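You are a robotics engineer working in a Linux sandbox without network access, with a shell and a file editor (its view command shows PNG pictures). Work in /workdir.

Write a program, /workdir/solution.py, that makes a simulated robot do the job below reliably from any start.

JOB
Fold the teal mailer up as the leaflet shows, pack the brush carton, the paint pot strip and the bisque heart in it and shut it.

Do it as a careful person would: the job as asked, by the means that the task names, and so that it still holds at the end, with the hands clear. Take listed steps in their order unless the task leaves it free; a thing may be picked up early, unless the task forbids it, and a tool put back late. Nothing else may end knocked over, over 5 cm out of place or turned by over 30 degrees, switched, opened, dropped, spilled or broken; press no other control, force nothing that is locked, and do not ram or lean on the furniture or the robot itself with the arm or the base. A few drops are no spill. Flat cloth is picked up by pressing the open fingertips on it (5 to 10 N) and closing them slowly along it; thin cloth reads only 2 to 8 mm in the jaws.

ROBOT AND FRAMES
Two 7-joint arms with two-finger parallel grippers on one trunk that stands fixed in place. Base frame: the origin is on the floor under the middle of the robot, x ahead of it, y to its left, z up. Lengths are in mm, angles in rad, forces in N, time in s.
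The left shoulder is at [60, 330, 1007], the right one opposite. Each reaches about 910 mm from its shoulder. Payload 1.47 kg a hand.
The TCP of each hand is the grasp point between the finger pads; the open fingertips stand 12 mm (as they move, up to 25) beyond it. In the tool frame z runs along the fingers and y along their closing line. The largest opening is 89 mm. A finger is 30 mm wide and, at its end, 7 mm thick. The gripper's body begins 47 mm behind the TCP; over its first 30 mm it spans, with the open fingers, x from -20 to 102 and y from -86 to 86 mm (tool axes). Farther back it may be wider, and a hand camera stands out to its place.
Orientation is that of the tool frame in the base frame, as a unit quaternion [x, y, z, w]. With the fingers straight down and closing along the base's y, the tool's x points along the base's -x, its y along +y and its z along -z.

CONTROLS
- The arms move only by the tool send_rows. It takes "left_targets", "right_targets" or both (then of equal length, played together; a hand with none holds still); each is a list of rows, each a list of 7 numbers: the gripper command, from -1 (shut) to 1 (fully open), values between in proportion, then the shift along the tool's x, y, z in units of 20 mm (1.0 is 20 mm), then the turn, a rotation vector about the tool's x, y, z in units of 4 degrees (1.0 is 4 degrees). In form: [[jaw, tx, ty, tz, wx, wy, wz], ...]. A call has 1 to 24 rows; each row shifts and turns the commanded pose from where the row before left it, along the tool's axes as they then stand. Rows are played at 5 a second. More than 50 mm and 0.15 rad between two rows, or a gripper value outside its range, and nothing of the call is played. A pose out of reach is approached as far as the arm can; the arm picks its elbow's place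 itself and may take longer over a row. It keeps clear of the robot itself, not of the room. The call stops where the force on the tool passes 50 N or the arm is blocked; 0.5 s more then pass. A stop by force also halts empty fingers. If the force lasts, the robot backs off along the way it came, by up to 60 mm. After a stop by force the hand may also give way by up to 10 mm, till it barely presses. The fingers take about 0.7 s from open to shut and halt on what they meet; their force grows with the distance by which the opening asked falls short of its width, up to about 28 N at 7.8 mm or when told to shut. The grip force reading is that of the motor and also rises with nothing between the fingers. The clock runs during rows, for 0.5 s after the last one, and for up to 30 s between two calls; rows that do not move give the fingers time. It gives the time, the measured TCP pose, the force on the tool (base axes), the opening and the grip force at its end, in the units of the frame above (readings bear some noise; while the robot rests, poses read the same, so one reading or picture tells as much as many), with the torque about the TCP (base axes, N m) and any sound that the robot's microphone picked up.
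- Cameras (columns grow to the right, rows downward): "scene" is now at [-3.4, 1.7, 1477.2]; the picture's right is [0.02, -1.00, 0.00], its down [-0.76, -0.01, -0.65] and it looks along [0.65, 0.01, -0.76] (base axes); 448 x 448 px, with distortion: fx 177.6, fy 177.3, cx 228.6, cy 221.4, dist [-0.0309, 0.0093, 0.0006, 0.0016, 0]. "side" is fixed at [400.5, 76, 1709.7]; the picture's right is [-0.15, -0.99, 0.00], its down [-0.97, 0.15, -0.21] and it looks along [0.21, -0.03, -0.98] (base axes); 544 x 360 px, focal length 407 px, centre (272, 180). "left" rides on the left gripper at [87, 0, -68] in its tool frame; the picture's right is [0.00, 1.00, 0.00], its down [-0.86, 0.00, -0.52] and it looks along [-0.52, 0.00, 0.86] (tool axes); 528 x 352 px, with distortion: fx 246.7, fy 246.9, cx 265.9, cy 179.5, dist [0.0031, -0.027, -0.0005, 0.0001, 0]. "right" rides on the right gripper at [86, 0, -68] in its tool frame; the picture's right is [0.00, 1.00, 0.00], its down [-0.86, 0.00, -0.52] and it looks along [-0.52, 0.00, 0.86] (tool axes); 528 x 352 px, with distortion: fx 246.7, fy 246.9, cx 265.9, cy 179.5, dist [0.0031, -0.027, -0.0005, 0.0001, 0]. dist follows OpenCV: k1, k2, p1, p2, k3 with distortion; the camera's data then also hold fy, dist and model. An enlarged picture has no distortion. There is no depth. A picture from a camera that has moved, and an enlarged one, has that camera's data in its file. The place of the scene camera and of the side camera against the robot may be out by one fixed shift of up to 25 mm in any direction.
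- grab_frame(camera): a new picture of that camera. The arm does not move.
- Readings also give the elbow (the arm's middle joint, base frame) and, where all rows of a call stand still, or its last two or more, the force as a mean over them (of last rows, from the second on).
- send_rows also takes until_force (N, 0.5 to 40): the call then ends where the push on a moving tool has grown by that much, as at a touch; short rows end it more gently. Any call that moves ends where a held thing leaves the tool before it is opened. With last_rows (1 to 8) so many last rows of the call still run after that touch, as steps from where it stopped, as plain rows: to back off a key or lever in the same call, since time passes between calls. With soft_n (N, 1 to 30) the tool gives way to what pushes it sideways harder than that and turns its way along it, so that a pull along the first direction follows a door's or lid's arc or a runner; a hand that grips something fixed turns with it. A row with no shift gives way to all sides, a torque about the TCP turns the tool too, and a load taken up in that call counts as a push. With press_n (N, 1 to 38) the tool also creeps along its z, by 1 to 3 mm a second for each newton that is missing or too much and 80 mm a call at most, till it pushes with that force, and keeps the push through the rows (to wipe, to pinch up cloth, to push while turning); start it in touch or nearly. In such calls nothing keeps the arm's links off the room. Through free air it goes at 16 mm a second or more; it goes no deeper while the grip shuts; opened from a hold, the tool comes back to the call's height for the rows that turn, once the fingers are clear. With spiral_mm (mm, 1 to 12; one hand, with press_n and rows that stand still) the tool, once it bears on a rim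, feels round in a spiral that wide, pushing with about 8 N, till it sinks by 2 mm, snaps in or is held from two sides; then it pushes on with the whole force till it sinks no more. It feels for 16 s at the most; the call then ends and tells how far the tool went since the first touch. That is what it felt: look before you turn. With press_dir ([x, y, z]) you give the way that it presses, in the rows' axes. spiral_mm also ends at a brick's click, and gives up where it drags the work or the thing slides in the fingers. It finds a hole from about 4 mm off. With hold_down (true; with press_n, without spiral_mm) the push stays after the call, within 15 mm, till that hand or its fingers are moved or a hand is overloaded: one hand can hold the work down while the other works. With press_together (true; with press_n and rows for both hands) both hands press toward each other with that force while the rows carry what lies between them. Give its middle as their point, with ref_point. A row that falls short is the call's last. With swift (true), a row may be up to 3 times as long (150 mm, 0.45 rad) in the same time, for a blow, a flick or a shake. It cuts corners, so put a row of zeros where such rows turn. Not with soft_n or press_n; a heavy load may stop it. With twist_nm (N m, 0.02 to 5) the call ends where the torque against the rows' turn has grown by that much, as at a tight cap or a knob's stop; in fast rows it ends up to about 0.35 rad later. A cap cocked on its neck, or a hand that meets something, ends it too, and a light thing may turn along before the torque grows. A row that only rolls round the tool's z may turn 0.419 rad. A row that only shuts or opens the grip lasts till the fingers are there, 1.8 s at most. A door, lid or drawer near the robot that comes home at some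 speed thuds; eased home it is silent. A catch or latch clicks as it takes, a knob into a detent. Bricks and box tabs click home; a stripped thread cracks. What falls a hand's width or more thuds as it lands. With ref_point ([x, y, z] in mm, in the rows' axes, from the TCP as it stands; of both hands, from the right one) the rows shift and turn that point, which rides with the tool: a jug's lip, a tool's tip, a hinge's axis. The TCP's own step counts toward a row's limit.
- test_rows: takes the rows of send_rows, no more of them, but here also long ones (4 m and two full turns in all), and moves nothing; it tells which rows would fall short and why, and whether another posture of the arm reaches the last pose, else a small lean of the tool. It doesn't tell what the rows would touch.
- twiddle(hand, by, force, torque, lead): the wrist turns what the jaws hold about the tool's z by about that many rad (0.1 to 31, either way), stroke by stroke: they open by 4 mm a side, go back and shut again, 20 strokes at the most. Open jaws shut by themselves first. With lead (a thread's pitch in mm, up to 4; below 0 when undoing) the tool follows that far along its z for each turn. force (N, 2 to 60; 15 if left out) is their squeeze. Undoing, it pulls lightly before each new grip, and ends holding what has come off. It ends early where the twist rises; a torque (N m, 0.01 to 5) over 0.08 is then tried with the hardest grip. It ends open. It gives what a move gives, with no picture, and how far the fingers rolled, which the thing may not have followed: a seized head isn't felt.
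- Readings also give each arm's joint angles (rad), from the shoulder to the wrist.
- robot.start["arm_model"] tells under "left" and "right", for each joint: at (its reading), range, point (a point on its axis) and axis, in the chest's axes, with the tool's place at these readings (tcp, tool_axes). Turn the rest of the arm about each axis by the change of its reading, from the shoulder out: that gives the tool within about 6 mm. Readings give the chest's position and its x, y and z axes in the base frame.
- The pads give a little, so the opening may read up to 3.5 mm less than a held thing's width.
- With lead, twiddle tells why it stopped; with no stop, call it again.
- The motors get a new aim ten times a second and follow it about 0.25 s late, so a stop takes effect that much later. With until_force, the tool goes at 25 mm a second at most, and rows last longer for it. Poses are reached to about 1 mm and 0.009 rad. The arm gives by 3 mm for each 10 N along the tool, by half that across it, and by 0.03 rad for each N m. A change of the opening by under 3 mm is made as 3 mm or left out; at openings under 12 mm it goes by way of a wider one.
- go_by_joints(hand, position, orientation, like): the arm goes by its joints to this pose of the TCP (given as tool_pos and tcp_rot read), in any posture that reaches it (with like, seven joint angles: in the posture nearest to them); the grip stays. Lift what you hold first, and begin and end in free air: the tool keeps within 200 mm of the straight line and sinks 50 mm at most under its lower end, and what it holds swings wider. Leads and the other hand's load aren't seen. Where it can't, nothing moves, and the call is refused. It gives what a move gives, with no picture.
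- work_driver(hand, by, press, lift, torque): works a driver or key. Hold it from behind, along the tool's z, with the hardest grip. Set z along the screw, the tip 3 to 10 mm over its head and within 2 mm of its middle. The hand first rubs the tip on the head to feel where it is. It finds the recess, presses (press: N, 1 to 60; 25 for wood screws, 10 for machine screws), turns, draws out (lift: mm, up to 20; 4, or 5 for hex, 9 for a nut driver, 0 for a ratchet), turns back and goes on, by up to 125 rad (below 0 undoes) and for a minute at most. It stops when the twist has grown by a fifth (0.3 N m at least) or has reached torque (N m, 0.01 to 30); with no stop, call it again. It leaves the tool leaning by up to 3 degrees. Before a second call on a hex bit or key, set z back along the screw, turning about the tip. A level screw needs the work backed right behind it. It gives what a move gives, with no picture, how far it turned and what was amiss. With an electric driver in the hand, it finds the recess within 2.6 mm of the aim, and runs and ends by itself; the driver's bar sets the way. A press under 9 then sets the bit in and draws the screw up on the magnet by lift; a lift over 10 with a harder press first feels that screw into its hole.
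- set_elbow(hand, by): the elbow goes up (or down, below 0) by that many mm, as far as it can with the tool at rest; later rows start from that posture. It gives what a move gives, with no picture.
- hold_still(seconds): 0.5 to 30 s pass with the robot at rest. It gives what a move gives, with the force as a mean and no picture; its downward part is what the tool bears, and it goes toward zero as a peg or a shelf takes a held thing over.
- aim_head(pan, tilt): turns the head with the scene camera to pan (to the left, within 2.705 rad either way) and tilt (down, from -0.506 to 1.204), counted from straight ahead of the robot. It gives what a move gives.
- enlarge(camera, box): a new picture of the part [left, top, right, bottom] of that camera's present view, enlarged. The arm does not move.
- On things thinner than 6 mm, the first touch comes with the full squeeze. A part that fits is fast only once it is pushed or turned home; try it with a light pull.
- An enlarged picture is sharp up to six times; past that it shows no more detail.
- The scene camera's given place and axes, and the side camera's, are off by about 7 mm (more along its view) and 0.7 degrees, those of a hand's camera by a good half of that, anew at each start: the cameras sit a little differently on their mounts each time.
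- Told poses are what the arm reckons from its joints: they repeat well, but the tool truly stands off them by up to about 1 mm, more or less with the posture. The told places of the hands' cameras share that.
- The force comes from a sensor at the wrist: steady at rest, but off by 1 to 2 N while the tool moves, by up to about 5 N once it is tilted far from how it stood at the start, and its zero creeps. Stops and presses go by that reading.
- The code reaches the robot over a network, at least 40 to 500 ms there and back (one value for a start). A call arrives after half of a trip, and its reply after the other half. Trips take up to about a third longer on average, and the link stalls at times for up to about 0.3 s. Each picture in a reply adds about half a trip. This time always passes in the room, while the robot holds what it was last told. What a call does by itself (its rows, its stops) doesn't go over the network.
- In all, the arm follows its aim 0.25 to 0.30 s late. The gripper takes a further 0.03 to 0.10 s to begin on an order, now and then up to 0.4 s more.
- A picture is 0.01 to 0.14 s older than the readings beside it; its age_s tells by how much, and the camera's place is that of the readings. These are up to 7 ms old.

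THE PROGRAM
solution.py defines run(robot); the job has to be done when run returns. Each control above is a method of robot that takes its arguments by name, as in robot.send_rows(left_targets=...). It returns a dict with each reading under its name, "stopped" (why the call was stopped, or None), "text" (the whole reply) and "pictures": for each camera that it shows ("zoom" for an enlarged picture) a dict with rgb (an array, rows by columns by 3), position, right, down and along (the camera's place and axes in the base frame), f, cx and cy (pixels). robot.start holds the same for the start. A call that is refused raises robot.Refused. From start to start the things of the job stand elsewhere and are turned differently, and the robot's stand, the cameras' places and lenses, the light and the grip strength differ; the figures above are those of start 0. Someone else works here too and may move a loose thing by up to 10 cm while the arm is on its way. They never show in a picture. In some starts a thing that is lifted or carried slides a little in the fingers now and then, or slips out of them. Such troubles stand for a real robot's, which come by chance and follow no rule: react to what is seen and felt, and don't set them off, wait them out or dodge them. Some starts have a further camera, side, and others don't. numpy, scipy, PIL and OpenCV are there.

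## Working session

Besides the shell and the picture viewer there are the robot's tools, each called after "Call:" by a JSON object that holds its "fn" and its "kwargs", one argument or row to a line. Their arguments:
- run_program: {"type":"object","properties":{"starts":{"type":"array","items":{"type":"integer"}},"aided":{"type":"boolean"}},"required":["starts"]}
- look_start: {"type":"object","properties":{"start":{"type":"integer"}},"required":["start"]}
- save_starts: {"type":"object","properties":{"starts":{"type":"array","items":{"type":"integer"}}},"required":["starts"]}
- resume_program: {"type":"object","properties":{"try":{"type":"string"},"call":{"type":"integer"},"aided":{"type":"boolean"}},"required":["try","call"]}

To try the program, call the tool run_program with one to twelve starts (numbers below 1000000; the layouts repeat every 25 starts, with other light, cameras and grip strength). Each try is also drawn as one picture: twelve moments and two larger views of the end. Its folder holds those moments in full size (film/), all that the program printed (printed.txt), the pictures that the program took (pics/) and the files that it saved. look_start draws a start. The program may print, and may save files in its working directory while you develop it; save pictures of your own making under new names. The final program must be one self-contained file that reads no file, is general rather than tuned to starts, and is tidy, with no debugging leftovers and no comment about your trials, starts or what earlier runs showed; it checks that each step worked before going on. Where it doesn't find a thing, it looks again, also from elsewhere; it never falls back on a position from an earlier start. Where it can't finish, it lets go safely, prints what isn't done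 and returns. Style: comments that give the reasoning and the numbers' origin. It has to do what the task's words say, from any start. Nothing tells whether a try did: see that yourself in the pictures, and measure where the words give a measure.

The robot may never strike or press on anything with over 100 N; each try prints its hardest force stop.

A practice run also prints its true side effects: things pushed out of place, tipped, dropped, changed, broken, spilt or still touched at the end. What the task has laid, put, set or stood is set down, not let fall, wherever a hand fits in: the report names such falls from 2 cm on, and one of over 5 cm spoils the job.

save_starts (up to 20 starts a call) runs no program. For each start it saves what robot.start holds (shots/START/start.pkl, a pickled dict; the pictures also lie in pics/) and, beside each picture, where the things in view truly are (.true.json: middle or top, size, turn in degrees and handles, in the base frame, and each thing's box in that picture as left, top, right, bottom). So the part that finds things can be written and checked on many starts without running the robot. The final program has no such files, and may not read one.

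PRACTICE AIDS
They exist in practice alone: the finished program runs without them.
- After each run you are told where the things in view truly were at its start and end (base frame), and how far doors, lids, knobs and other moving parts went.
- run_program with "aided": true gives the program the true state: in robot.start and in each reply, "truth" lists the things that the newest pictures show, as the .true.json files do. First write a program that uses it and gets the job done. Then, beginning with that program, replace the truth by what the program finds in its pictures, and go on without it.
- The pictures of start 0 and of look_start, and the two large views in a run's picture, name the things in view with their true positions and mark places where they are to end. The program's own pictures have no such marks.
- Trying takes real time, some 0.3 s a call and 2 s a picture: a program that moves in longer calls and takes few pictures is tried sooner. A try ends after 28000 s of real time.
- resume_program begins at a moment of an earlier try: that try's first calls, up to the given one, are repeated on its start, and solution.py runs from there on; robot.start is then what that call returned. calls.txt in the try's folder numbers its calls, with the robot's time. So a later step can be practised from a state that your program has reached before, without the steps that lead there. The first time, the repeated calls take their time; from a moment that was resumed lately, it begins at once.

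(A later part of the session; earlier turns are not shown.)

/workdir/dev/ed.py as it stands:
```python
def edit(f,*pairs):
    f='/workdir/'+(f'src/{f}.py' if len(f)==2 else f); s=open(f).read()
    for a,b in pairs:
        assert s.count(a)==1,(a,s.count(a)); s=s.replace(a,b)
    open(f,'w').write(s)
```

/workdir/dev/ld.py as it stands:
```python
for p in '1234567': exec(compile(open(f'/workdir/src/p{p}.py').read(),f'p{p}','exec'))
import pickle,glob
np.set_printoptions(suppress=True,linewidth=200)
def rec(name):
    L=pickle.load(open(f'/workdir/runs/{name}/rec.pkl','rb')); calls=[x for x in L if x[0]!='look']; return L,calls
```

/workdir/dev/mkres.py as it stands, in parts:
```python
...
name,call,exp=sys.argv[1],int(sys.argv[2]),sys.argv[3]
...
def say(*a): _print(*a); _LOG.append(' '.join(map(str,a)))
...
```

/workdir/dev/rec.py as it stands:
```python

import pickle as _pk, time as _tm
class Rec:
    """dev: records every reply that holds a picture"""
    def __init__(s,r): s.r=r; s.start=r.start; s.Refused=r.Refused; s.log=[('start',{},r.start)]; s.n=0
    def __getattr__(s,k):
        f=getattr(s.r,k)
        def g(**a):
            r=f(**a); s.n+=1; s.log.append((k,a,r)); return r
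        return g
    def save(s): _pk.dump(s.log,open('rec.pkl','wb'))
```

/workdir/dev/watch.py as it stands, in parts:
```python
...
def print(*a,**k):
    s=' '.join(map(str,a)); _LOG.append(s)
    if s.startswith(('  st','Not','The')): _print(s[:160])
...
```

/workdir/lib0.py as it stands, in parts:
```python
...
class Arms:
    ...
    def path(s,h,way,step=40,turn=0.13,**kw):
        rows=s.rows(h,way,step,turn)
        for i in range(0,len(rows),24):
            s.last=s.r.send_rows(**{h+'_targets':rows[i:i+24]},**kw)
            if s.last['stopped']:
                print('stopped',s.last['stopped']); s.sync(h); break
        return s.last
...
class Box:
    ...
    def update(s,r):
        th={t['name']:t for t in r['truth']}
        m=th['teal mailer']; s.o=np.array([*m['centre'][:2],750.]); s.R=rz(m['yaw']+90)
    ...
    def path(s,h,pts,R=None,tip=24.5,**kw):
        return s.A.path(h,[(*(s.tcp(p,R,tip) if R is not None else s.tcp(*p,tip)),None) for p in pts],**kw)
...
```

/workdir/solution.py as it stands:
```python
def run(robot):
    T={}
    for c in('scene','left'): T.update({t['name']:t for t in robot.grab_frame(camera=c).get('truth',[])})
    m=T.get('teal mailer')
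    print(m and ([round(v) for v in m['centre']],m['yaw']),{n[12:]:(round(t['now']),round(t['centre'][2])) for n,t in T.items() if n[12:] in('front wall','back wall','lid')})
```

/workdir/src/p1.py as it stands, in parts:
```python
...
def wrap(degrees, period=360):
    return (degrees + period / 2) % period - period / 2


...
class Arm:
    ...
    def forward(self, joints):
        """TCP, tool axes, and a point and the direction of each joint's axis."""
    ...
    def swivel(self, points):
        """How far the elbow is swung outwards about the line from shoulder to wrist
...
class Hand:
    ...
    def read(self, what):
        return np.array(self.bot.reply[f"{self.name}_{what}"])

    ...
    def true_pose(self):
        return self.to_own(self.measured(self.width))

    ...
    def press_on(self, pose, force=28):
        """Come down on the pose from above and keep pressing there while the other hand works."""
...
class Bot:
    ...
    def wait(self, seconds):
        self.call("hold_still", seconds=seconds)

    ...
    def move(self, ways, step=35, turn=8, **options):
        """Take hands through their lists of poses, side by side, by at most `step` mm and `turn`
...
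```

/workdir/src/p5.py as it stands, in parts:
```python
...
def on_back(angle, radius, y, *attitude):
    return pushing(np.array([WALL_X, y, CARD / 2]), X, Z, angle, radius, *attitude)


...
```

```bash
cd /workdir; sed -n 150,417p src/p1.py
```

```text
        for point, axis, angle in zip(self.points, self.axes, np.degrees(joints - self.at)):
            points.append(turn @ point + shift)
            axes.append(turn @ axis)
            turn = turn @ rotation(axis, angle)
            shift = points[-1] - turn @ point
        return turn @ self.tcp + shift, turn @ self.tool, np.array(points), np.array(axes)

    def swivel(self, points):
        """How far the elbow is swung outwards about the line from shoulder to wrist
        (0 is straight up), and that angle's gradient by the elbow's place, in rad/mm."""
        line = unit(points[self.WRIST] - self.shoulder)
        across = unit(np.cross(Z, line))
        up, out = np.cross(line, across), across * np.sign(self.shoulder[1])
        a, b = (points[self.ELBOW] - self.shoulder) @ np.array([out, up]).T
        return np.degrees(np.arctan2(a, b)), (b * out - a * up) / (a * a + b * b)

    def solve(self, joints, pose, swivel=None):
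        """The joint angles nearest to `joints` that give a base-frame pose, and a swivel if one is
        asked for (Newton's method). None where the pose is out of reach."""
        goal, goal_axes = tool_place(pose)
        joints = np.array(joints, float)
        for _ in range(40):
            tcp, tool, points, axes = self.forward(joints)
            error = np.r_[(goal - tcp) / 300, Rotation.from_matrix(goal_axes @ tool.T).as_rotvec()]
            slope = np.vstack([np.cross(axes, tcp - points).T / 300, axes.T])
            if swivel is not None:
                angle, gradient = self.swivel(points)
                elbow = np.cross(axes[:3], points[self.ELBOW] - points[:3]) @ gradient
                error, slope = np.r_[error, np.radians(swivel - angle)], np.vstack([slope, np.r_[elbow, 0, 0, 0, 0]])
            if np.abs(error).max() < 2e-3:
                return joints
            step = np.linalg.solve(slope.T @ slope + 1e-4 * np.eye(7), slope.T @ error)
            joints += step * min(1, 0.2 / np.abs(step).max())
        return None

    def posture(self, pose, swivel):
        """The everyday posture for a pose: neither shoulder nor wrist flipped over.
        None if out of reach or within 0.15 rad of a joint's limit."""
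        roll = np.radians(mirrored(pose, np.sign(self.shoulder[1])).spin - 330)  # the last joint's middle
        for bend in (1.2, -0.6)[:1 + (np.hypot(pose.lx, pose.ly) > 40)]:  # a flat tool may bend the wrist back
            joints = self.solve([-0.8, 0.7, 1.1, 1.7, -0.4, bend, roll], pose, swivel)
            if (joints is not None and joints[1] > 0 and abs(joints[4]) < 2
                    and np.minimum(joints - self.low, self.high - joints).min() > 0.15):
                return joints
        return None


class Hand:
    """One gripper. It takes and tells poses in its own version of bot.frame."""

    def __init__(self, bot, name):
        self.bot, self.name = bot, name
        self.side = 1 if name == "left" else -1
        self.arm = Arm(bot.reply, name)
        self.holds = None  # what it is meant to have in its jaws
        self.presses = False  # whether it holds the mailer down
        self.aim = Pose(spin=180, w=OPEN)  # the commanded pose, in the base frame
        self.sync()

    def read(self, what):
        return np.array(self.bot.reply[f"{self.name}_{what}"])

    @property
    def width(self):
        return float(self.read("grip_width"))

    @property
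    def other(self):
        return self.bot.right if self.side > 0 else self.bot.left

    def to_own(self, pose):
        return mirrored(self.bot.frame.pose_to_local(pose), self.side)

    def to_base(self, pose, after=None):
        """An own pose in the base frame; its gaps are filled from `after`, or the present aim."""
        kept = self.to_own(after or self.aim)
        pose = [old if new is None else new for new, old in zip(pose, kept)]
        return self.bot.frame.pose_to_base(mirrored(pose, self.side))

    def measured(self, w):
        """The measured pose in the base frame, for an opening w."""
        axes = Rotation.from_quat(self.read("tcp_rot")).as_matrix()
        return Pose(*(self.read("tool_pos") + axes[:, 2] * tip_length(w)), *attitude(axes, self.aim.spin), w)

    @property
    def pose(self):
        return self.to_own(self.aim)

    @property
    def true_pose(self):
        return self.to_own(self.measured(self.width))

    def sync(self):
        self.aim = self.measured(self.aim.w)

    def go(self, *way, **options):
        return self.bot.move({self: way}, **options)

    def jump(self, joints, aim):
        """Go by joints to a base-frame pose."""
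        tcp, axes = tool_place(aim)
        self.bot.call("go_by_joints", hand=self.name, position=tcp.tolist(),
                      orientation=Rotation.from_matrix(axes).as_quat().tolist(), like=joints.tolist())
        self.aim = aim

    def fly(self, pose, swivel=EASY_SWIVEL):
        """Go by joints, in the everyday posture, to a high pose, or as near to it as is in easy reach."""
        aim = self.to_base(pose)
        for _ in range(30):
            joints = self.arm.posture(aim, swivel)
            if joints is not None and joints[Arm.ELBOW] > 0.95:  # the elbow stays well bent
                return self.jump(joints, aim)
            x, y = aim[:2] + 15 * unit(self.arm.shoulder[:2] - aim[:2])
            aim = aim._replace(x=x, y=y)
        raise Failed(f"the {self.name} hand cannot get over its work")

    def steer(self, swivel, pose=Pose()):
        """Go straight to a pose in free air, or stay, and end in the everyday posture with that swivel.
        Rows let the elbow drift, and some strokes need it in a certain place to keep off the joints'
        limits. A move by joints bows out by 25 mm for 0.55 rad, so this goes in shorter steps."""
        goal = self.to_base(pose)
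        start, end = self.read("joint angles"), self.arm.posture(goal, swivel)
        if end is not None and np.abs(end - start).max() > 0.1:
            count = int(np.abs(end - start)[:6].max() / 0.5) + 2
            poses = np.linspace(self.aim, goal._replace(w=self.aim.w), count)
            for joints, between in zip(np.linspace(start, end, count)[1:], map(Pose._make, poses[1:])):
                joints = self.arm.solve(joints, between)
                if joints is not None:
                    self.jump(joints, between)
        self.go(self.to_own(goal))

    def press_on(self, pose, force=28):
        """Come down on the pose from above and keep pressing there while the other hand works."""
        self.go(pose._replace(z=pose.z + 12))
        self.go(Pose(z=pose.z - 12), step=3, until_force=15)
        down = tool_axes(*self.aim[3:6]).T @ -Z
        self.bot.call("send_rows", **{self.name + "_targets": [row(self.aim, self.aim)] * 5},
                      press_n=force, press_dir=down.tolist(), hold_down=True)
        self.sync()
        self.presses = True

    def lift_off(self):
        """End a press. The arm's aim lies some 20 mm below the tool then, so it must rise by more."""
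        self.presses = False
        self.go(Pose(z=self.pose.z + 34), step=12)
        self.sync()

    def set_down(self):
        """Lower the thing in the jaws till it stands, and open them by 5 mm a side."""
        self.go(Pose(z=-4), step=2.5, until_force=4)
        self.holds = None
        self.go(opened(self.pose, min(OPEN, self.width + 10)), step=OPEN)

    def balls(self):
        """Balls (x, y, z, radius) that cover the arm and the gripper as they stand."""
        tcp, axes = tool_place(self.measured(self.width))
        points = self.arm.forward(self.read("joint angles"))[2]
        chain = [points[Arm.SHOULDER], points[Arm.ELBOW], points[Arm.WRIST], tcp - 250 * axes[:, 2]]
        links = np.vstack([np.linspace(a, b, 7) for a, b in zip(chain, chain[1:])])
        gripper = gripper_balls(self.width)
        return np.vstack([np.c_[links, np.full(len(links), 85)],
                          np.c_[gripper[:, :3] @ axes.T + tcp, gripper[:, 3]]])


@cache
def gripper_balls(w):
    """Balls that cover the gripper, in the tool frame. Its sizes are those of the robot's
    description: fingers 30 wide, knuckles out to 86, the body from 47 behind the TCP."""
    tip, knuckle = tip_length(w), 45 + 27 * np.sin(np.pi / 2 * w / OPEN)
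    balls = [(0, y, z, 46) for y in (-26, 26) for z in range(-95, -160, -25)]  # body
    balls += [(0, 0, z, 54) for z in range(-175, -280, -25)]  # wrist
    balls += [(88, 0, -68, 28), (108, 0, -100, 36), (72, 0, -135, 32)]  # camera and its bracket
    for s in (1, -1):
        base = (0, s * (w / 2 + 8), tip - 52, 22)
        balls += [(x, s * (w / 2 + 6), z, 15) for x in (-7, 7) for z in np.linspace(tip - 5, tip - 45, 5)]
        balls += list(np.linspace(base, (0, s * knuckle, -62, 24), 3)) + [(0, s * 35, -65, 32)]
    return np.array(balls, float)


def row(start, end):
    """The row of send_rows that leads from one base-frame pose to the next."""
    (p0, axes0), (p1, axes1) = tool_place(start), tool_place(end)
    turn = np.degrees(Rotation.from_matrix(axes0.T @ axes1).as_rotvec())
    return np.r_[np.clip(2 * end[6] / OPEN - 1, -1, 1), axes0.T @ (p1 - p0) / 20, turn / 4].tolist()


class Bot:
    """The robot: its latest readings, its two hands and the frame that they work in."""

    def __init__(self, robot):
        self.robot, self.reply = robot, robot.start
        self.frame = Frame(0, 0, 0, 0)
        self.left, self.right = Hand(self, "left"), Hand(self, "right")
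        self.hands = (self.left, self.right)
        self.clicks = 0

    def call(self, control, **arguments):
        try:
            reply = getattr(self.robot, control)(**arguments)
        except self.robot.Refused as refusal:
            raise Failed(f"the robot refused {control}: {refusal}") from refusal
        self.reply = {**self.reply, **reply}  # pictures come without readings
        self.clicks += bool(re.search("heard.*click", reply["text"]))
        return reply

    def wait(self, seconds):
        self.call("hold_still", seconds=seconds)

    def both(self, *way, **options):
        """Both hands go the same way, as mirror images."""
        return self.move({hand: way for hand in self.hands}, **options)

    def move(self, ways, step=35, turn=8, **options):
        """Take hands through their lists of poses, side by side, by at most `step` mm and `turn`
        degrees a row. Tells whether a touch that was asked for (until_force) ended the move."""
        goals = {hand: [hand.aim] for hand in ways}
        for poses in itertools.zip_longest(*ways.values(), fillvalue=Pose()):
            for hand, pose in zip(ways, poses):
                goals[hand].append(hand.to_base(pose, after=goals[hand][-1]))
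        legs = np.array(list(goals.values()), float).swapaxes(0, 1)[1:]  # leg, hand, pose
        for _ in range(6):
            stop, legs = self.play(list(ways), legs, step, turn, options)
            if not stop:
                return False
            if "as was asked" in stop:
                return True
            # Card that slides through the open jaws is reported like a lost grip; that is no fault.
            if "left the tool" not in stop or any(hand.holds for hand in ways):
                break
        raise Failed(stop)

    def sweep(self, frame, hands, **options):
        """Move the frame to a new place, with hands riding on it."""
        count = int(abs(frame.yaw - self.frame.yaw) / 5) + 1  # arcs, not chords, or two hands would squeeze
        frames = [Frame(*between) for between in np.linspace(self.frame, frame, count + 1)[1:]]
        self.move({hand: [hand.to_own(between.pose_to_base(mirrored(hand.pose, hand.side))) for between in frames]
                   for hand in hands}, **options)
        self.frame = frame

    def play(self, hands, legs, step, turn, options):
        """Send the rows for the legs. Gives the reason of a stop, if any, and the legs left."""
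        track, leg_of_row = [np.array([hand.aim for hand in hands])], []
        for number, leg in enumerate(legs):
            need = max(max(np.linalg.norm(d[:3]) / step, abs(d[6]) / max(step, 3),
                           (abs(d[3]) + np.hypot(*d[4:6])) / turn) for d in leg - track[-1])
            count = max(1, int(np.ceil(need - 1e-6)))
            track += list(np.linspace(track[-1], leg, count + 1)[1:])
            leg_of_row += [number] * count
        for first in range(0, len(leg_of_row), 24):  # a call takes 24 rows at most
            part = np.array(track[first:first + 25]).swapaxes(0, 1)
            rows = {hand.name + "_targets": list(map(row, poses, poses[1:])) for hand, poses in zip(hands, part)}
            stop = self.call("send_rows", **rows, **options)["stopped"]
            if stop:
                found = re.search(r"row (\d+)", stop)
                done = min(int(found[1]) if found else 1, part.shape[1] - 1)
                for hand, poses in zip(hands, part):
                    hand.aim = Pose(*poses[done])
                    hand.sync()  # a stop makes the measured pose the commanded one
                return stop, legs[leg_of_row[first + done - 1]:]
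            for hand, poses in zip(hands, part):
                hand.aim = Pose(*poses[-1])
        for hand in hands:
            miss = np.linalg.norm(tool_place(hand.aim)[0] - hand.read("tool_pos"))
            if miss > 1.5 and np.linalg.norm(hand.read("force")) < 2 and "press_n" not in options:
                hand.sync()  # nothing pushes it aside, so this is where the arm's own aim lies
                if miss > 30:
                    raise Failed(f"the {hand.name} hand fell {miss:.0f} mm short")
        return None, legs[:0]
```

```bash
cd /workdir; cat > /tmp/exp1.py <<'EOF'
def tr(job,tag):
    T={}
    for c in('scene','left'): T.update({t['name']:t for t in job.bot.call('grab_frame',camera=c).get('truth',[])})
    m=T.get('teal mailer')
    say(tag,m and ([round(v) for v in m['centre']],m['yaw']),{n[12:]:(round(t['now']),round(t['centre'][2])) for n,t in T.items() if n[12:] in('left lid wing','back wall','lid')},np.round(job.right.read('force')),round(job.right.true_pose.z,1))
def exp(job):
    left,right=job.hands
    left.aim=left.aim._replace(w=0); right.aim=right.aim._replace(w=0)
    say(np.round(left.pose),np.round(right.pose))
    way = [on_back(angle, 107, 60, *attitude) for angle, *attitude in (
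        (35, 248, 6, 83), (45, 240, 10, 83), (57, 228, 14, 81), (70, 217, 18, 77), (90, 205, 20, 72),
        (105, 200, 20, 67), (120, 200, 18, 60), (140, 200, 14, 50))]
    right.go(Pose(z=45), BACK_HOLD._replace(z=55), BACK_HOLD._replace(z=32))
    tr(job,'hover')
    job.bot.move({left: way[:1], right: [BACK_HOLD]}, step=8, turn=4)
    tr(job,'both')
    right.press_on(BACK_HOLD._replace(z=10))
    tr(job,'press')
    left.go(*way[1:], step=12)
    job.bot.wait(0.7)
    left.go(*way[-2:0:-1], step=20)
    left.go(Pose(y=170), Pose(135, 170, 70, 360, 10, 35))
    tr(job,'end')
EOF
python3 dev/mkres.py 059_start97 113 /tmp/exp1.py
```

```text
ok 288887
```

Call:
{"fn": "resume_program", "kwargs": {
  "try": "runs/059_start97",
  "call": 113,
  "aided": true
}}

```text
start 97: the program ran to its end; ended at 293 s after 19 calls; force stops 0; side effects: kit box is still touched; picture: runs/064_start97/film.png
truly, at the start (base frame, mm): teal mailer middle [601.0, 207.0, 751.0], turned 156.0 degrees; brush carton middle [721.0, -85.0, 758.0], turned -24.0 degrees; teal mailer inside top [600.0, 203.0, 753.0], turned 156.0 degrees; paint pot strip middle [568.0, 405.0, 758.0], turned -124.0 degrees; bisque heart middle [538.0, -160.0, 758.0], turned 169.0 degrees; teal mailer right inner wall middle [441.0, 278.0, 751.0], turned to -0.0 degrees (shut 90.0, open 0.0); teal mailer tuck flap middle [514.0, 10.0, 751.0], turned to -0.0 degrees (shut 90.0, open 0.0); teal mailer right wall top middle [470.0, 265.0, 751.0], turned to -0.0 degrees (shut 90.0, open 0.0); teal mailer right lid wing middle [458.0, 111.0, 751.0], turned to 0.0 degrees (shut 90.0, open 0.0); teal mailer right outer wall middle [499.0, 252.0, 751.0], turned to -0.0 degrees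 (shut 90.0, open 0.0); teal mailer lid middle [542.0, 73.0, 751.0], turned to -0.0 degrees (shut 90.0, open 0.0); teal mailer right back ear middle [481.0, 181.0, 751.0], turned to 0.0 degrees (shut 90.0, open 0.0); teal mailer right front ear middle [540.0, 313.0, 751.0], turned to -0.0 degrees (shut 90.0, open 0.0); drying fan plug middle [515.0, -322.0, 865.0], turned 0.0 degrees; teal mailer left lid wing middle [627.0, 36.0, 751.0], turned to 0.0 degrees (shut 90.0, open 0.0); teal mailer back wall middle [571.0, 139.0, 751.0], turned to -0.0 degrees (shut 90.0, open 0.0)
truly, at the end (base frame, mm): teal mailer middle [481.0, 174.0, 751.0], turned -93.0 degrees; brush carton middle [721.0, -85.0, 758.0], turned -24.0 degrees; teal mailer inside top [485.0, 173.0, 753.0], turned -93.0 degrees; paint pot strip middle [653.0, -168.0, 758.0], turned -90.0 degrees; bisque heart middle [538.0, -160.0, 758.0], turned 169.0 degrees; teal mailer front wall middle [407.0, 177.0, 752.0], turned to 1.3 degrees (shut 90.0, open 0.0); teal mailer back wall middle [536.0, 171.0, 778.0], turned to 70.3 degrees (shut 90.0, open 0.0); teal mailer right front ear middle [404.0, 78.0, 752.0], turned to 0.1 degrees (shut 90.0, open 0.0); teal mailer right outer wall middle [476.0, 62.0, 752.0], turned to 0.2 degrees (shut 90.0, open 0.0); teal mailer left lid wing middle [563.0, 262.0, 847.0], turned to 1.4 degrees (shut 90.0, open 0.0); teal mailer left front ear middle [414.0, 276.0, 752.0], turned to 0.1 degrees (shut 90.0, open 0.0); teal mailer right back ear middle [531.0, 71.0, 777.0], turned to -0.7 degrees (shut 90.0, open 0.0); teal mailer lid middle [559.0, 170.0, 847.0], turned to 1.3 degrees (shut 90.0, open 0.0); teal mailer left outer wall middle [487.0, 285.0, 752.0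], turned to 0.0 degrees (shut 90.0, open 0.0); teal mailer right wall top middle [474.0, 30.0, 752.0], turned to 0.0 degrees (shut 90.0, open 0.0); teal mailer left back ear middle [541.0, 270.0, 777.0], turned to -0.7 degrees (shut 90.0, open 0.0)
truly, parts that move: teal mailer right inner wall turns from 90 (shut) to 0 (open) degrees: -0 at the start, -0 to -0 on the way, -0 at the end; teal mailer tuck flap turns from 90 (shut) to 0 (open) degrees: -0 at the start, -3.3 to 0.2 on the way, -1.2 at the end; teal mailer right wall top turns from 90 (shut) to 0 (open) degrees: -0 at the start, -0 to -0 on the way, 0 at the end; teal mailer right lid wing turns from 90 (shut) to 0 (open) degrees: 0 at the start, -0.1 to 0 on the way, -0.1 at the end; teal mailer right outer wall turns from 90 (shut) to 0 (open) degrees: -0 at the start, -0 to 0.6 on the way, 0.2 at the end; teal mailer lid turns from 90 (shut) to 0 (open) degrees: -0 at the start, -0 to 6.4 on the way, 1.3 at the end; teal mailer right back ear turns from 90 (shut) to 0 (open) degrees: 0 at the start, -0.7 to 0 on the way, -0.7 at the end; teal mailer right front ear turns from 90 (shut) to 0 (open) degrees: -0 at the start, -0 to 0.1 on the way, 0.1 at the end
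[152.  60.  24. 270.  -0.  72.   0.] [-107.   25.    8.  180.   -0.   -0.    0.]
hover ([482, 170, 766], -94.0) {'left lid wing': (1, 806), 'lid': (0, 803), 'back wall': (0, 785)} [1. 2. 0.] 33.0
both ([478, 171, 765], -93.0) {'left lid wing': (4, 814), 'lid': (1, 811), 'back wall': (4, 786)} [-1.  0.  4.] 24.3
press ([480, 172, 751], -93.0) {'left lid wing': (7, 808), 'lid': (6, 807), 'back wall': (30, 766)} [-6. -7. 27.] 15.3
end ([481, 174, 751], -93.0) {'back wall': (70, 778), 'left lid wing': (1, 847), 'lid': (1, 847)} [-5. -5. 28.] 15.4
```

```bash
cd /workdir; python3 - <<'EOF'
import sys; sys.path.insert(0,'/workdir/dev'); from ed import edit
edit('p5',('''    right.go(Pose(z=8), step=3)
''','''    right.go(Pose(z=8), step=3)
    right.go(Pose(z=45), BACK_HOLD._replace(z=55), BACK_HOLD._replace(z=32))
'''),('''    left.go(way[0], step=8, turn=4)
    right.go(Pose(z=45), BACK_HOLD._replace(z=55))
    right.press_on(BACK_HOLD)
''','''    # Tilted by 18 degrees, the blank would slide off the table; so the holder comes down as the lid rises.
    job.bot.move({left: way[:1], right: [BACK_HOLD]}, step=8, turn=4)
    right.press_on(BACK_HOLD._replace(z=10))
'''),("  # about 19 degrees of tilt","  # about 15 degrees of tilt"))
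EOF
for d in runs/059_start{78,94,75}; do echo == $d; grep -v "err(" $d/log.txt | sed -n '/pack the brush/,$p' | cut -c1-170; done; sed -n '1,/pack the brush/p' runs/059_start78/log.txt | grep -B3 -A3 STOP | cut -c1-220; for d in runs/05[0-9]_start*; do [ -f $d/log.txt ] && echo -n "$(basename $d):$(grep -c put_in_box $d/log.txt)/$(grep -c move_on_table $d/log.txt) "; done
```

```text
== runs/059_start78
pack the brush carton
    [394] fetch brush carton right Grip(turn=270, lean=12) put_in_box [547.0, 46.0, 750.0, -90.0] z 33
pack the paint pot strip
    [420] fetch paint pot strip left Grip(turn=90, lean=12) put_in_box [547.0, 47.0, 750.0, 90.0] z 33
pack the bisque heart
    [447] fetch bisque heart right Grip(turn=270, lean=12) put_in_box [549.0, 47.0, 750.0, -90.0] z 33
fold the left wing in
fold the right wing and the tuck flap in
    [508] STOP stopped in row 5 (right hand): the force on the tool passed its limit at 50 N (the readings are from after the stop); the commanded pose is now the measure
  starting over, as stopped in row 5 (right hand): the force on the tool passed its limit at 50 N (the readings are from after the stop); the commanded pose is now the me
    [512] STOP stopped in row 3 (right hand): the arm was blocked; the commanded pose is now the measured one
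shut the lid
The mailer is folded, packed and shut.
== runs/059_start94
pack the brush carton
    [376] fetch brush carton right Grip(turn=90, lean=12) put_in_box [570.0, -76.0, 751.0, 90.0] z 33
pack the paint pot strip
    [402] fetch paint pot strip right Grip(turn=270, lean=12) put_in_box [570.0, -76.0, 751.0, -90.0] z 33
pack the bisque heart
    [429] fetch bisque heart right Grip(turn=0, lean=24) move_on_table [580.0, -96.0, 751.0, 170.0] z 36
    [456] fetch bisque heart right Grip(turn=0, lean=12) put_in_box [570.0, -75.0, 751.0, 180.0] z 33
  starting over, as the fingers don't get round the bisque heart
    [496] fetch bisque heart left Grip(turn=90, lean=12) put_in_box [570.0, -75.0, 751.0, 90.0] z 33
fold the left wing in
fold the right wing and the tuck flap in
shut the lid
The mailer is folded, packed and shut.
== runs/059_start75
pack the brush carton
    [383] fetch brush carton right Grip(turn=270, lean=12) put_in_box [567.0, 3.0, 750.0, -90.0] z 33
    [397] STOP stopped in row 12 (right hand): the held thing left the tool; the commanded pose is now the measured one
  starting over, as stopped in row 12 (right hand): the held thing left the tool; the commanded pose is now the measured one
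pack the paint pot strip
    [415] fetch paint pot strip left Grip(turn=90, lean=12) move_on_table [556.0, 336.0, 750.0, -90.0] z 33
    [443] fetch paint pot strip left Grip(turn=270, lean=12) put_in_box [566.0, 323.0, 750.0, -90.0] z 33
pack the bisque heart
    [469] fetch bisque heart right Grip(turn=0, lean=12) put_in_box [570.0, 2.0, 750.0, 180.0] z 33
fold the left wing in
fold the right wing and the tuck flap in
shut the lid
The mailer is folded, packed and shut.
fold the right back ear in
    [269 t=446] (570,259,-42.4) err(0.8,-0.1,0.6) F=90/90 B=83/83 lfe=100/95 lbe=97/95 rfe=102/96 rbe=98/95 mf ([0.37], 2.2)
roll the right wall over
    [291] STOP stopped in row 1 (right hand): the held thing left the tool; the commanded pose is now the measured one
    [309 t=506] (569,259,-42.6) err(-0.3,-0.4,0.4) F=90/90 B=88/88 lfe=100/95 lbe=97/95 rfe=90/90 rbe=90 rw=92 rt=90 ri=90/91 mf ([0.34], 1.8)
roll the left wall over
    [317 t=518] (570,184,20.3) err(0.3,-0.5,0.3) F=90/90 B=90/89 lfe=100/95 lbe=97/95 rfe=90/90 rbe=90 rw=92 rt=90/88 ri=90/91 mf ([0.31], 1.1)
051_start0:3/3 051_start10:4/1 051_start18:3/2 051_start2:3/3 051_start22:0/1 051_start24:3/1 051_start3:0/1 051_start7:3/3 052_start2:4/3 052_start21:3/2 052_start22:3/2 052_start3:3/1 052_start5:3/1 052_start8:4/2 054_start2:0/0 055_start2:0/0 056_start26:5/2 056_start29:4/1 056_start31:3/2 056_start34:4/1 056_start36:3/2 056_start38:3/1 056_start39:3/1 056_start40:3/1 056_start41:3/3 056_start42:3/1 056_start44:3/2 056_start45:3/3 057_start29:0/0 058_start50:3/2 058_start53:0/1 058_start54:0/1 058_start56:0/1 058_start57:3/2 058_start60:3/1 058_start64:0/1 058_start65:0/1 058_start67:0/1 058_start68:3/2 058_start69:3/1 058_start72:0/1 059_start75:3/3 059_start78:3/1 059_start79:3/1 059_start81:0/0 059_start86:3/1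 059_start89:3/2 059_start90:3/1 059_start91:3/4 059_start92:3/1 059_start93:3/2 059_start94:4/2 059_start97:0/1 
```

```bash
cd /workdir; sed -n '/fold the left wing/,$p' runs/059_start78/log.txt | cut -c1-200; python3 dev/calls.py 059_start78 498 520 right | cut -c1-200
```

```text
fold the left wing in
    [474 t=764] (574,206,-0.0) err(0.1,-0.5,-0.0) F=91 B=90 lfe=90/90 lbe=90 lw=92/90 lt=90/88 li=90/91 rfe=90/89 rbe=90 rw=92/90 rt=90/88 ri=90/91 mf ([0.67], 0.8)
    [499 t=798] (573,208,0.8) err(0.1,-1.0,0.8) F=91 B=91 lfe=90/90 lbe=90/90 lw=92/90 lt=90/88 li=90/91 lwg=96/95 rfe=90/89 rbe=90 rw=92/90 rt=90/88 ri=90/91 mf ([0.99], 1.3)
fold the right wing and the tuck flap in
    [502 t=798] (573,208,0.9) err(0.2,-1.0,0.9) F=90 B=92 lfe=90/90 lbe=90/90 lw=92/90 lt=90/88 li=90/91 lwg=96/95 rfe=90/89 rbe=90 rw=92/90 rt=90/88 ri=90/91 mf ([0.97], 0.8)
    [508] STOP stopped in row 5 (right hand): the force on the tool passed its limit at 50 N (the readings are from after the stop); the commanded pose is now the measured one
  starting over, as stopped in row 5 (right hand): the force on the tool passed its limit at 50 N (the readings are from after the stop); the commanded pose is now the measured one
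    [512] STOP stopped in row 3 (right hand): the arm was blocked; the commanded pose is now the measured one
    [519 t=822] (573,207,1.0) err(1.1,-0.4,0.0) F=91 B=92 L=-7 lfe=90/90 lbe=90 lw=92/90 lt=90/88 li=90/91 lwg=96/94 rfe=90/89 rbe=90 rw=92/90 rt=90/88 ri=90/91 mf ([1.0], 1.1)
    [522 t=822] (573,207,1.0) err(1.2,-0.5,0.0) F=91 B=92 L=-7 lfe=90/90 lbe=90 lw=92/90 lt=90/88 li=90/91 lwg=96/94 rfe=90/89 rbe=90 rw=92/90 rt=90/88 ri=90/91 mf ([1.0], 0.6)
    [556 t=877] (571,210,2.1) err(0.1,-0.4,0.1) F=91 B=91 T=54 lfe=90/90 lbe=90/90 lw=92/90 lt=90/88 li=90/91 lwg=96/94 rfe=90/89 rbe=90 rw=92/90 rt=90/88 ri=90/91 rwg=104/104 mf ([0.77], 1.4)
shut the lid
    [578 t=920] (573,210,1.8) err(0.2,-0.3,0.8) F=91 B=91 T=54 lfe=90/90 lbe=90/89 lw=92/90 lt=90/88 li=90/91 lwg=96/94 rfe=90/89 rbe=90 rw=92/90 rt=90/88 ri=90/91 rwg=86/84 mf ([1.38], 0.8)
    [615 t=1000] (574,211,1.3) err(0.2,-0.3,0.3) F=89 B=93 L=102 T=88 lfe=90/89 lbe=90/89 lw=92/90 lt=90/88 li=90/91 lwg=96/94 rfe=90/89 rbe=90 rw=92/90 rt=90/92 ri=90/87 rwg=86/89 mf ([0.26], 0.8)
The mailer is folded, packed and shut.
503 go_b  0 {'hand': 'right'} [63.8, 189.1, 174.5, 272.3, 3.8, 50.0, 0.0] F [-0.2, 0.6, -0.4] Fo [-1.0, -1.0, -0.0] g 22.9  
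504 send r 1  [63.8, 189.4, 174.6, 272.4, 3.6, 50.0, 0.0] F [0.0, -0.1, -0.3] Fo [-1.0, -1.0, -0.0] g 23.2  
505 send l 7  [64.0, 189.5, 174.5, 272.3, 3.8, 50.0, 0.0] F [-0.2, 0.1, -0.4] Fo [-1.0, -1.0, -0.0] g 22.9  
506 send l 3  [64.2, 190.0, 174.5, 272.3, 3.8, 50.0, 0.0] F [0.0, -0.0, -0.4] Fo [-1.0, -1.0, -0.0] g 23.0  
507 send l 6  [64.1, 190.0, 174.6, 272.4, 3.7, 50.1, 0.0] F [0.1, 0.1, -0.4] Fo [-1.0, -2.0, 3.0] g 22.6  
508 send r 5  [77.7, 143.2, 105.9, 273.0, 2.7, 67.5, 0.0] F [0.1, 0.1, -0.7] Fo [-1.0, -0.0, 0.0] g 0.0 stopped in row 5 (right hand): the force 
509 send l 1  [77.7, 143.3, 105.7, 273.1, 2.8, 67.6, 0.0] F [-0.1, -0.0, -0.6] Fo [-1.0, -1.0, -0.0] g 0.1  
510 send l 6  [77.8, 143.3, 105.7, 273.1, 2.8, 67.6, 0.0] F [0.1, 0.0, -0.5] Fo [-1.0, -1.0, -0.0] g 0.1  
511 send l 2  [77.8, 143.3, 105.8, 273.1, 2.8, 67.6, 0.0] F [0.1, 0.1, -0.6] Fo [-1.0, -1.0, -0.0] g 0.1  
512 send r 6  [78.5, 162.2, 116.3, 273.2, 2.6, 67.5, 0.0] F [0.2, 0.1, -1.8] Fo [-1.0, -1.0, -1.0] g 0.0 stopped in row 3 (right hand): the arm w 
513 send r 4  [77.7, 162.8, 249.7, 273.2, 2.6, 67.3, 0.0] F [0.3, 0.5, -0.6] Fo [-1.0, -1.0, -0.0] g 0.0  
514 go_b  0 {'hand': 'left'} [77.3, 161.9, 249.9, 273.1, 2.8, 67.6, 0.0] F [-0.0, 0.3, -0.6] Fo [-1.0, -1.0, -1.0] g 0.1  
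515 go_b  0 {'hand': 'right'} [-22.9, 199.1, 249.8, 270.7, -0.8, 55.2, 0.0] F [0.2, -0.1, -0.5] Fo [-1.0, -1.0, -1.0] g 0.2  
516 send lr 1  [-22.9, 199.1, 249.8, 270.7, -0.7, 55.2, 0.0] F [0.1, 0.2, -0.3] Fo [-1.0, -1.0, -1.0] g 0.1  
```

```bash
cd /workdir; python3 dev/calls.py 059_start94 440 480 right 0,0,750,0 | cut -c1-200; python3 - <<'EOF'
exec(open('/workdir/dev/ld.py').read())
L,C=rec('059_start94')
for i in range(429,505):
    k,a,r=C[i]
    if k=='grab_frame':
        t=[t for t in r.get('truth',[]) if t['name']=='bisque heart']
        if t: print(i,a,t[0]['centre'],t[0]['yaw'])
EOF
```

```text
440 send r 9 {'until_force': 4} [580.4, 95.7, 10.9, 189.8, -23.6, -4.2, 44.5] F [0.1, -0.0, -0.4] Fo [-0.0, -1.0, -1.0] g 22.0 stopped in row 6 (right hand): the force 
441 send r 1  [579.8, 95.6, 12.2, 189.8, -23.6, -4.2, 54.4] F [0.0, 0.1, -0.3] Fo [-0.0, -1.0, -1.0] g 0.1  
442 send r 4  [579.5, 96.2, 62.2, 190.2, -23.6, -4.3, 54.4] F [-0.3, 0.5, -1.1] Fo [-0.0, -0.0, -1.0] g 0.1  
444 send r 6  [579.5, 96.9, 249.5, 190.2, -23.6, -4.3, 54.4] F [0.2, 0.1, -0.7] Fo [-0.0, -0.0, -1.0] g 0.0  
445 go_b  0 {'hand': 'right'} [576.0, 117.3, 251.9, 269.9, 0.0, 54.9, 54.4] F [-0.2, -0.2, -0.5] Fo [-1.0, -1.0, -1.0] g 0.2  
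446 go_b  0 {'hand': 'left'} [576.1, 117.0, 252.0, 269.9, 0.0, 54.9, 54.4] F [-0.2, -0.1, -0.7] Fo [0.0, -0.0, -1.0] g 0.0  
447 send lr 1  [576.1, 115.1, 250.5, 269.9, 0.0, 54.9, 0.0] F [-0.2, -0.2, -0.6] Fo [0.0, -0.0, -1.0] g 22.7  
448 go_b  0 {'hand': 'left'} [576.1, 115.1, 250.5, 269.9, 0.0, 54.9, 0.0] F [-0.3, -0.1, -0.5] Fo [0.0, -0.0, -1.0] g 23.3  
449 go_b  0 {'hand': 'right'} [576.1, 115.1, 250.5, 269.9, 0.0, 54.9, 0.0] F [-0.2, -0.2, -0.7] Fo [0.0, -0.0, -1.0] g 23.3  
450 send lr 1  [576.1, 115.1, 250.5, 269.9, 0.0, 54.9, 0.0] F [-0.2, -0.1, -0.7] Fo [0.0, -0.0, -1.0] g 22.9  
457 go_b  0 {'hand': 'left'} [576.0, 114.9, 250.6, 269.9, 0.0, 54.9, 0.0] F [0.0, -0.3, -0.4] Fo [0.0, -1.0, -1.0] g 22.7  
458 go_b  0 {'hand': 'right'} [579.9, 94.9, 245.9, 189.1, -11.8, -1.9, 0.0] F [-0.2, -0.1, -0.7] Fo [0.0, -1.0, -1.0] g 23.2  
459 send r 7  [568.7, 92.5, 60.1, 189.1, -11.8, -1.9, 65.3] F [-0.2, -0.1, -0.5] Fo [0.0, -0.0, -1.0] g 0.1  
461 send r 1  [574.9, 93.5, 30.7, 189.1, -11.8, -1.9, 65.3] F [-0.1, -0.4, -0.5] Fo [-0.0, -0.0, -1.0] g 0.1  
462 send r 4 {'until_force': 4} [577.6, 93.8, 19.6, 189.1, -11.8, -1.8, 65.3] F [-0.5, 0.5, 1.2] Fo [-0.0, -0.0, -1.0] g 0.0 stopped in row 4 (right hand): the force 
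463 send r 1  [575.0, 94.7, 31.1, 189.1, -11.9, -1.9, 65.3] F [0.1, -0.0, -0.8] Fo [-0.0, -0.0, -1.0] g 0.0  
464 send r 1  [573.6, 97.4, 29.8, 189.1, -11.9, -1.9, 65.3] F [-0.4, -0.3, -0.5] Fo [0.0, -0.0, -1.0] g 0.1  
465 send r 4 {'until_force': 4} [577.1, 98.0, 19.3, 189.2, -11.8, -1.8, 65.3] F [-0.3, 0.5, 0.9] Fo [-0.0, -1.0, -1.0] g 0.0 stopped in row 4 (right hand): the force 
466 send r 1  [573.5, 97.8, 30.7, 189.1, -11.8, -1.9, 65.3] F [-0.4, 0.2, -0.7] Fo [-0.0, -1.0, -1.0] g 0.1  
467 send r 1  [574.1, 92.6, 30.7, 188.5, -11.9, -2.3, 65.3] F [-0.5, -0.1, -0.7] Fo [-0.0, -1.0, -1.0] g 0.1  
468 send r 4 {'until_force': 4} [577.0, 91.3, 19.9, 188.5, -11.9, -2.0, 65.3] F [-0.4, -0.0, 1.3] Fo [-0.0, -1.0, -1.0] g 0.6 stopped in row 4 (right hand): the force 
469 send r 1  [573.2, 92.1, 30.4, 188.5, -11.9, -2.3, 65.3] F [0.0, -0.3, -0.5] Fo [-0.0, -1.0, -1.0] g 0.0  
470 send r 6  [555.2, 88.6, 119.1, 188.5, -11.9, -2.3, 65.3] F [-0.1, -0.1, -0.6] Fo [-0.0, -0.0, -1.0] g 0.2  
471 send r 4  [555.3, 89.4, 250.8, 188.5, -11.9, -2.2, 65.3] F [-0.1, 0.2, -0.6] Fo [0.0, -0.0, -1.0] g 0.0  
472 go_b  0 {'hand': 'right'} [576.6, 118.9, 252.8, 270.0, -0.1, 55.2, 65.3] F [-0.2, -0.0, -0.8] Fo [0.0, -0.0, -1.0] g 0.0  
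473 go_b  0 {'hand': 'left'} [576.5, 119.1, 253.0, 270.0, -0.2, 55.1, 65.3] F [0.0, -0.0, -0.7] Fo [0.0, -1.0, -1.0] g 0.0  
474 send lr 1  [576.6, 115.1, 250.2, 270.0, -0.2, 55.1, 0.0] F [0.0, 0.2, -0.8] Fo [0.0, -0.0, -1.0] g 21.0  
478 send l 19  [576.5, 115.1, 250.2, 270.0, -0.2, 55.1, 0.0] F [0.0, -0.2, -0.5] Fo [-0.0, -0.0, -0.0] g 20.6  
479 send l 2  [576.4, 114.9, 250.2, 270.0, -0.2, 55.1, 0.0] F [0.0, -0.2, -0.7] Fo [-1.0, 0.0, -0.0] g 20.5  
429 {'camera': 'right'} [831.0, -280.0, 758.0] 168.0
433 {'camera': 'right'} [831.0, -280.0, 758.0] 168.0
443 {'camera': 'right'} [580.0, -96.0, 758.0] 170.0
452 {'camera': 'left'} [580.0, -96.0, 758.0] 170.0
453 {'camera': 'right'} [580.0, -96.0, 758.0] 170.0
455 {'camera': 'left'} [580.0, -96.0, 758.0] 170.0
456 {'camera': 'right'} [580.0, -96.0, 758.0] 170.0
460 {'camera': 'right'} [580.0, -96.0, 758.0] 170.0
476 {'camera': 'left'} [554.0, -43.0, 758.0] 170.0
477 {'camera': 'right'} [554.0, -43.0, 758.0] 170.0
480 {'camera': 'left'} [554.0, -43.0, 758.0] 170.0
489 {'camera': 'left'} [554.0, -43.0, 758.0] 170.0
490 {'camera': 'right'} [554.0, -43.0, 758.0] 170.0
495 {'camera': 'left'} [554.0, -43.0, 758.0] 170.0
496 {'camera': 'right'} [554.0, -43.0, 758.0] 170.0
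500 {'camera': 'left'} [554.0, -43.0, 758.0] 170.0
```

```bash
cd /workdir; cat > dev/t_moved.py <<'EOF'
import sys
exec(open('/workdir/dev/ld.py').read())
for d in sorted(glob.glob('/workdir/runs/05[1-9]_start*')+glob.glob('/workdir/runs/0[6-9]*_start*')):
    name=d.split('/')[-1]
    try: L,C=rec(name)
    except Exception: continue
    if len(C)<100: continue
    last={}; out=[]; gr=[]
    for i,(k,a,r) in enumerate(C):
        for s in('left','right'):
            if f'{s}_grip_width' in r and r[f'{s}_gripper_force']>10 and r[f'{s}_grip_width']>18: gr.append(i)
        for t in r.get('truth',[]):
            n=t['name']
            if n in('brush carton','paint pot strip','bisque heart'):
                c=np.array(t['centre'])
                if n in last and np.linalg.norm(c-last[n][1])>8 and c[2]<759 and last[n][1][2]<759 and not any(last[n][0]-1<=g<=i for g in gr):
                    out.append(f"{n[:5]} {last[n][0]}-{i} d={np.round(c-last[n][1])[:2]} dyaw={wrap(t['yaw']-last[n][2]):.0f}")
                last[n]=(i,c,t['yaw'])
    if out: print(name,out,flush=True)
EOF
python3 dev/t_moved.py; grep -n "mf (\[[0-9.inf]*, " runs/05[1-9]*/log.txt | cut -c1-150 | head -20
```

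```text
051_start10 ['paint 230-231 d=[ 8. 12.] dyaw=-1', 'bisqu 413-414 d=[-59.  77.] dyaw=-2']
052_start2 ['bisqu 644-645 d=[39. 49.] dyaw=3']
056_start26 ['brush 372-373 d=[ 6. 48.] dyaw=0', 'brush 374-375 d=[ 2. 15.] dyaw=0']
056_start34 ['paint 391-392 d=[ 40. -37.] dyaw=-1', 'paint 392-393 d=[  9. -10.] dyaw=1']
059_start94 ['bisqu 460-461 d=[-25.  49.] dyaw=0']
```

```bash
cd /workdir; python3 - <<'EOF'
exec(open('/workdir/dev/ld.py').read())
def show(name,rng):
    L,C=rec(name); arm=Arm(C[0][2],'right')
    for i in rng:
        k,a,r=C[i]
        if 'right_joint angles' not in r: continue
        j=np.array(r['right_joint angles']); tcp,tool,pts,axes=arm.forward(j)
        print(i,k[:4],''.join(x[0] for x in('left','right') if f'{x}_targets' in a),np.round(j,2),'sw',round(arm.swivel(pts)[0]),'el',np.round(pts[3]),'p4',np.round(pts[4]),'wr',np.round(pts[5]),'p6',np.round(pts[6]),'tcp',np.round(tcp),np.round(r['right_force']),(r['stopped'] or '')[:30])
    return C
C=show('059_start78',list(range(502,514))+list(range(522,536)))
print(C[508][2]['text']); print(np.round(C[508][1]['right_targets'],2))
EOF
```

```text
503 go_b  [-0.35  0.8   0.9   1.53  0.34  0.85 -1.45] sw 35 el [ 294. -372. 1187.] p4 [ 583. -195. 1098.] wr [ 583. -195. 1098.] p6 [ 652. -113. 1036.] tcp [642.   1. 940.] [-0. -1. -0.] 
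504 send r [-0.36  0.8   0.91  1.54  0.34  0.84 -1.45] sw 35 el [ 293. -372. 1187.] p4 [ 582. -195. 1098.] wr [ 582. -195. 1098.] p6 [ 652. -113. 1036.] tcp [641.   1. 940.] [ 0.  0. -0.] 
505 send l [-0.36  0.8   0.91  1.54  0.34  0.84 -1.45] sw 35 el [ 293. -373. 1187.] p4 [ 583. -195. 1098.] wr [ 583. -195. 1098.] p6 [ 652. -114. 1036.] tcp [641.   1. 940.] [-0. -0. -0.] 
506 send l [-0.36  0.8   0.91  1.54  0.34  0.85 -1.45] sw 35 el [ 293. -373. 1187.] p4 [ 583. -195. 1098.] wr [ 583. -195. 1098.] p6 [ 652. -114. 1036.] tcp [641.   1. 940.] [ 0.  0. -0.] 
507 send l [-0.36  0.8   0.91  1.54  0.34  0.85 -1.45] sw 35 el [ 293. -373. 1187.] p4 [ 583. -195. 1098.] wr [ 583. -195. 1098.] p6 [ 652. -114. 1036.] tcp [641.   1. 940.] [ 0. -0. -0.] 
508 send r [-0.37  1.16  1.02  1.5   0.45  0.67 -1.74] sw 51 el [ 337. -389. 1098.] p4 [ 593. -181.  978.] wr [ 593. -181.  978.] p6 [662. -95. 922.] tcp [655.  43. 865.] [ 0. -0. -1.] stopped in row 5 (right hand):
509 send l [-0.37  1.16  1.02  1.5   0.45  0.67 -1.74] sw 51 el [ 337. -389. 1098.] p4 [ 593. -181.  977.] wr [ 593. -181.  977.] p6 [662. -95. 922.] tcp [654.  43. 865.] [-0.  0. -1.] 
510 send l [-0.37  1.16  1.02  1.5   0.45  0.67 -1.74] sw 51 el [ 337. -389. 1098.] p4 [ 593. -181.  977.] wr [ 593. -181.  977.] p6 [662. -95. 922.] tcp [654.  43. 865.] [ 0.  0. -0.] 
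511 send l [-0.37  1.16  1.02  1.5   0.45  0.67 -1.74] sw 51 el [ 337. -389. 1098.] p4 [ 593. -181.  977.] wr [ 593. -181.  977.] p6 [662. -95. 922.] tcp [654.  43. 865.] [ 0. -0. -1.] 
512 send r [-0.42  1.13  1.03  1.52  0.45  0.7  -1.74] sw 51 el [ 332. -400. 1107.] p4 [ 594. -199.  988.] wr [ 594. -199.  988.] p6 [ 662. -113.  932.] tcp [655.  25. 875.] [ 0. -0. -2.] stopped in row 3 (right hand):
513 send r [-0.46  0.92  1.1   1.49  0.48  0.82 -1.55] sw 46 el [ 302. -397. 1166.] p4 [ 591. -206. 1109.] wr [ 591. -206. 1109.] p6 [ 662. -115. 1067.] tcp [ 655.   23. 1009.] [ 0. -0. -1.] 
523 go_b  [-0.58  0.69  1.12  1.78  0.39  0.75 -1.48] sw 36 el [ 256. -402. 1219.] p4 [ 532. -207. 1126.] wr [ 532. -207. 1126.] p6 [ 604. -125. 1068.] tcp [598.  -6. 977.] [ 0. -0. -0.] 
524 go_b  [-0.35  0.81  0.9   1.53  0.34  0.85 -1.45] sw 35 el [ 294. -372. 1186.] p4 [ 585. -197. 1098.] wr [ 585. -197. 1098.] p6 [ 654. -116. 1036.] tcp [643.  -1. 941.] [-0. -0.  0.] 
525 send r [-0.35  0.81  0.9   1.52  0.34  0.86 -1.44] sw 35 el [ 294. -371. 1186.] p4 [ 586. -197. 1099.] wr [ 586. -197. 1099.] p6 [ 654. -115. 1037.] tcp [643.  -1. 940.] [-0.  0. -0.] 
526 send l [-0.35  0.8   0.9   1.52  0.34  0.86 -1.44] sw 35 el [ 294. -371. 1186.] p4 [ 585. -196. 1098.] wr [ 585. -196. 1098.] p6 [ 654. -115. 1036.] tcp [643.  -1. 940.] [-0. -0. -0.] 
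527 send l [-0.35  0.8   0.9   1.52  0.34  0.86 -1.44] sw 35 el [ 294. -371. 1186.] p4 [ 585. -196. 1098.] wr [ 585. -196. 1098.] p6 [ 654. -115. 1036.] tcp [643.  -1. 940.] [-0.  0. -0.] 
528 send l [-0.35  0.8   0.9   1.52  0.34  0.86 -1.44] sw 35 el [ 294. -371. 1186.] p4 [ 585. -196. 1098.] wr [ 585. -196. 1098.] p6 [ 654. -115. 1036.] tcp [643.  -1. 940.] [-0. -0. -0.] 
529 send r [-0.26  1.2   1.01  1.42  0.46  0.63 -1.72] sw 52 el [ 345. -361. 1086.] p4 [ 593. -141.  969.] wr [ 593. -141.  969.] p6 [662. -54. 915.] tcp [654.  85. 860.] [ 0. -0. -0.] 
530 send r [-0.35  1.16  1.07  1.63  0.5   0.51 -1.78] sw 54 el [ 338. -381. 1100.] p4 [ 553. -137.  970.] wr [ 553. -137.  970.] p6 [622. -52. 912.] tcp [614.  87. 856.] [ 2. -1.  1.] 
531 send r [-0.34  1.16  1.09  1.67  0.52  0.46 -1.78] sw 54 el [ 338. -378. 1103.] p4 [ 537. -120.  971.] wr [ 537. -120.  971.] p6 [605. -36. 913.] tcp [598. 103. 857.] [ 1. -3. -1.] 
532 send r [-0.3   1.18  1.06  1.59  0.5   0.5  -1.76] sw 54 el [ 341. -369. 1096.] p4 [ 554. -121.  968.] wr [ 554. -121.  968.] p6 [622. -35. 912.] tcp [614. 104. 856.] [-1. -2. -0.] 
533 send r [-0.26  1.19  1.06  1.55  0.49  0.5  -1.75] sw 54 el [ 344. -357. 1092.] p4 [ 555. -106.  967.] wr [ 555. -106.  967.] p6 [623. -20. 912.] tcp [615. 119. 856.] [ 0. -3. -0.] 
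534 send r [-0.22  1.2   1.05  1.52  0.49  0.49 -1.74] sw 54 el [ 346. -347. 1089.] p4 [556. -94. 967.] wr [556. -94. 967.] p6 [625.  -7. 912.] tcp [617. 132. 856.] [-1. -2. -1.] 
535 send r [-0.21  1.21  1.04  1.5   0.48  0.5  -1.73] sw 54 el [ 347. -344. 1086.] p4 [559. -93. 965.] wr [559. -93. 965.] p6 [628.  -6. 911.] tcp [620. 133. 855.] [ 0. -3.  0.] 
time: 810.6
left_tool_pos: [626.7, 243.5, 911.3]
left_tcp_rot: [0.658, -0.623, 0.273, 0.324]
left_force: [-1.1, 0.4, 0.0]
left_wrist_torque: [-0.06, -0.11, 0.1]
left_grip_width: 3.1
left_gripper_force: 25.2
left_joint angles: [-0.92, 0.798, 1.016, 1.7, 0.248, 1.065, -1.688]
left_elbow: [234.0, 485.3, 1192.1]
right_tool_pos: [654.2, 43.3, 865.2]
right_tcp_rot: [0.599, 0.577, 0.363, -0.421]
right_force: [0.1, -0.1, -0.7]
right_wrist_torque: [0.12, 0.05, 0.03]
right_grip_width: 0.0
right_gripper_force: 0.0
right_joint angles: [-0.368, 1.161, 1.019, 1.497, 0.452, 0.67, -1.742]
right_elbow: [336.8, -389.1, 1098.9]
right joints allow a turn about the tool's z of: [5.061, -2.094]
the right forearm leant on something, up to 15 N
chest position: [-0.0, 0.2, 1006.8]
chest axes: [[1.0, 0.0, 0.0], [0.0, 1.0, 0.0], [0.0, 0.0, 1.0]]
head pan, tilt: [0.082, 0.93]
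stops so far: 1, the hardest at 50 N
stopped in row 5 (right hand): the force on the tool passed its limit at 50 N (the readings are from after the stop); the commanded pose is now the measured one
[[-1.   -0.51  0.33  1.31 -0.01  1.5  -0.  ]
 [-1.   -0.65  0.33  1.26 -0.    1.5   0.  ]
 [-1.   -0.78  0.33  1.2   0.01  1.5   0.  ]
 [-1.    0.32  0.    1.06  0.    0.    0.  ]
 [-1.    0.32 -0.    1.06  0.    0.    0.  ]]
```

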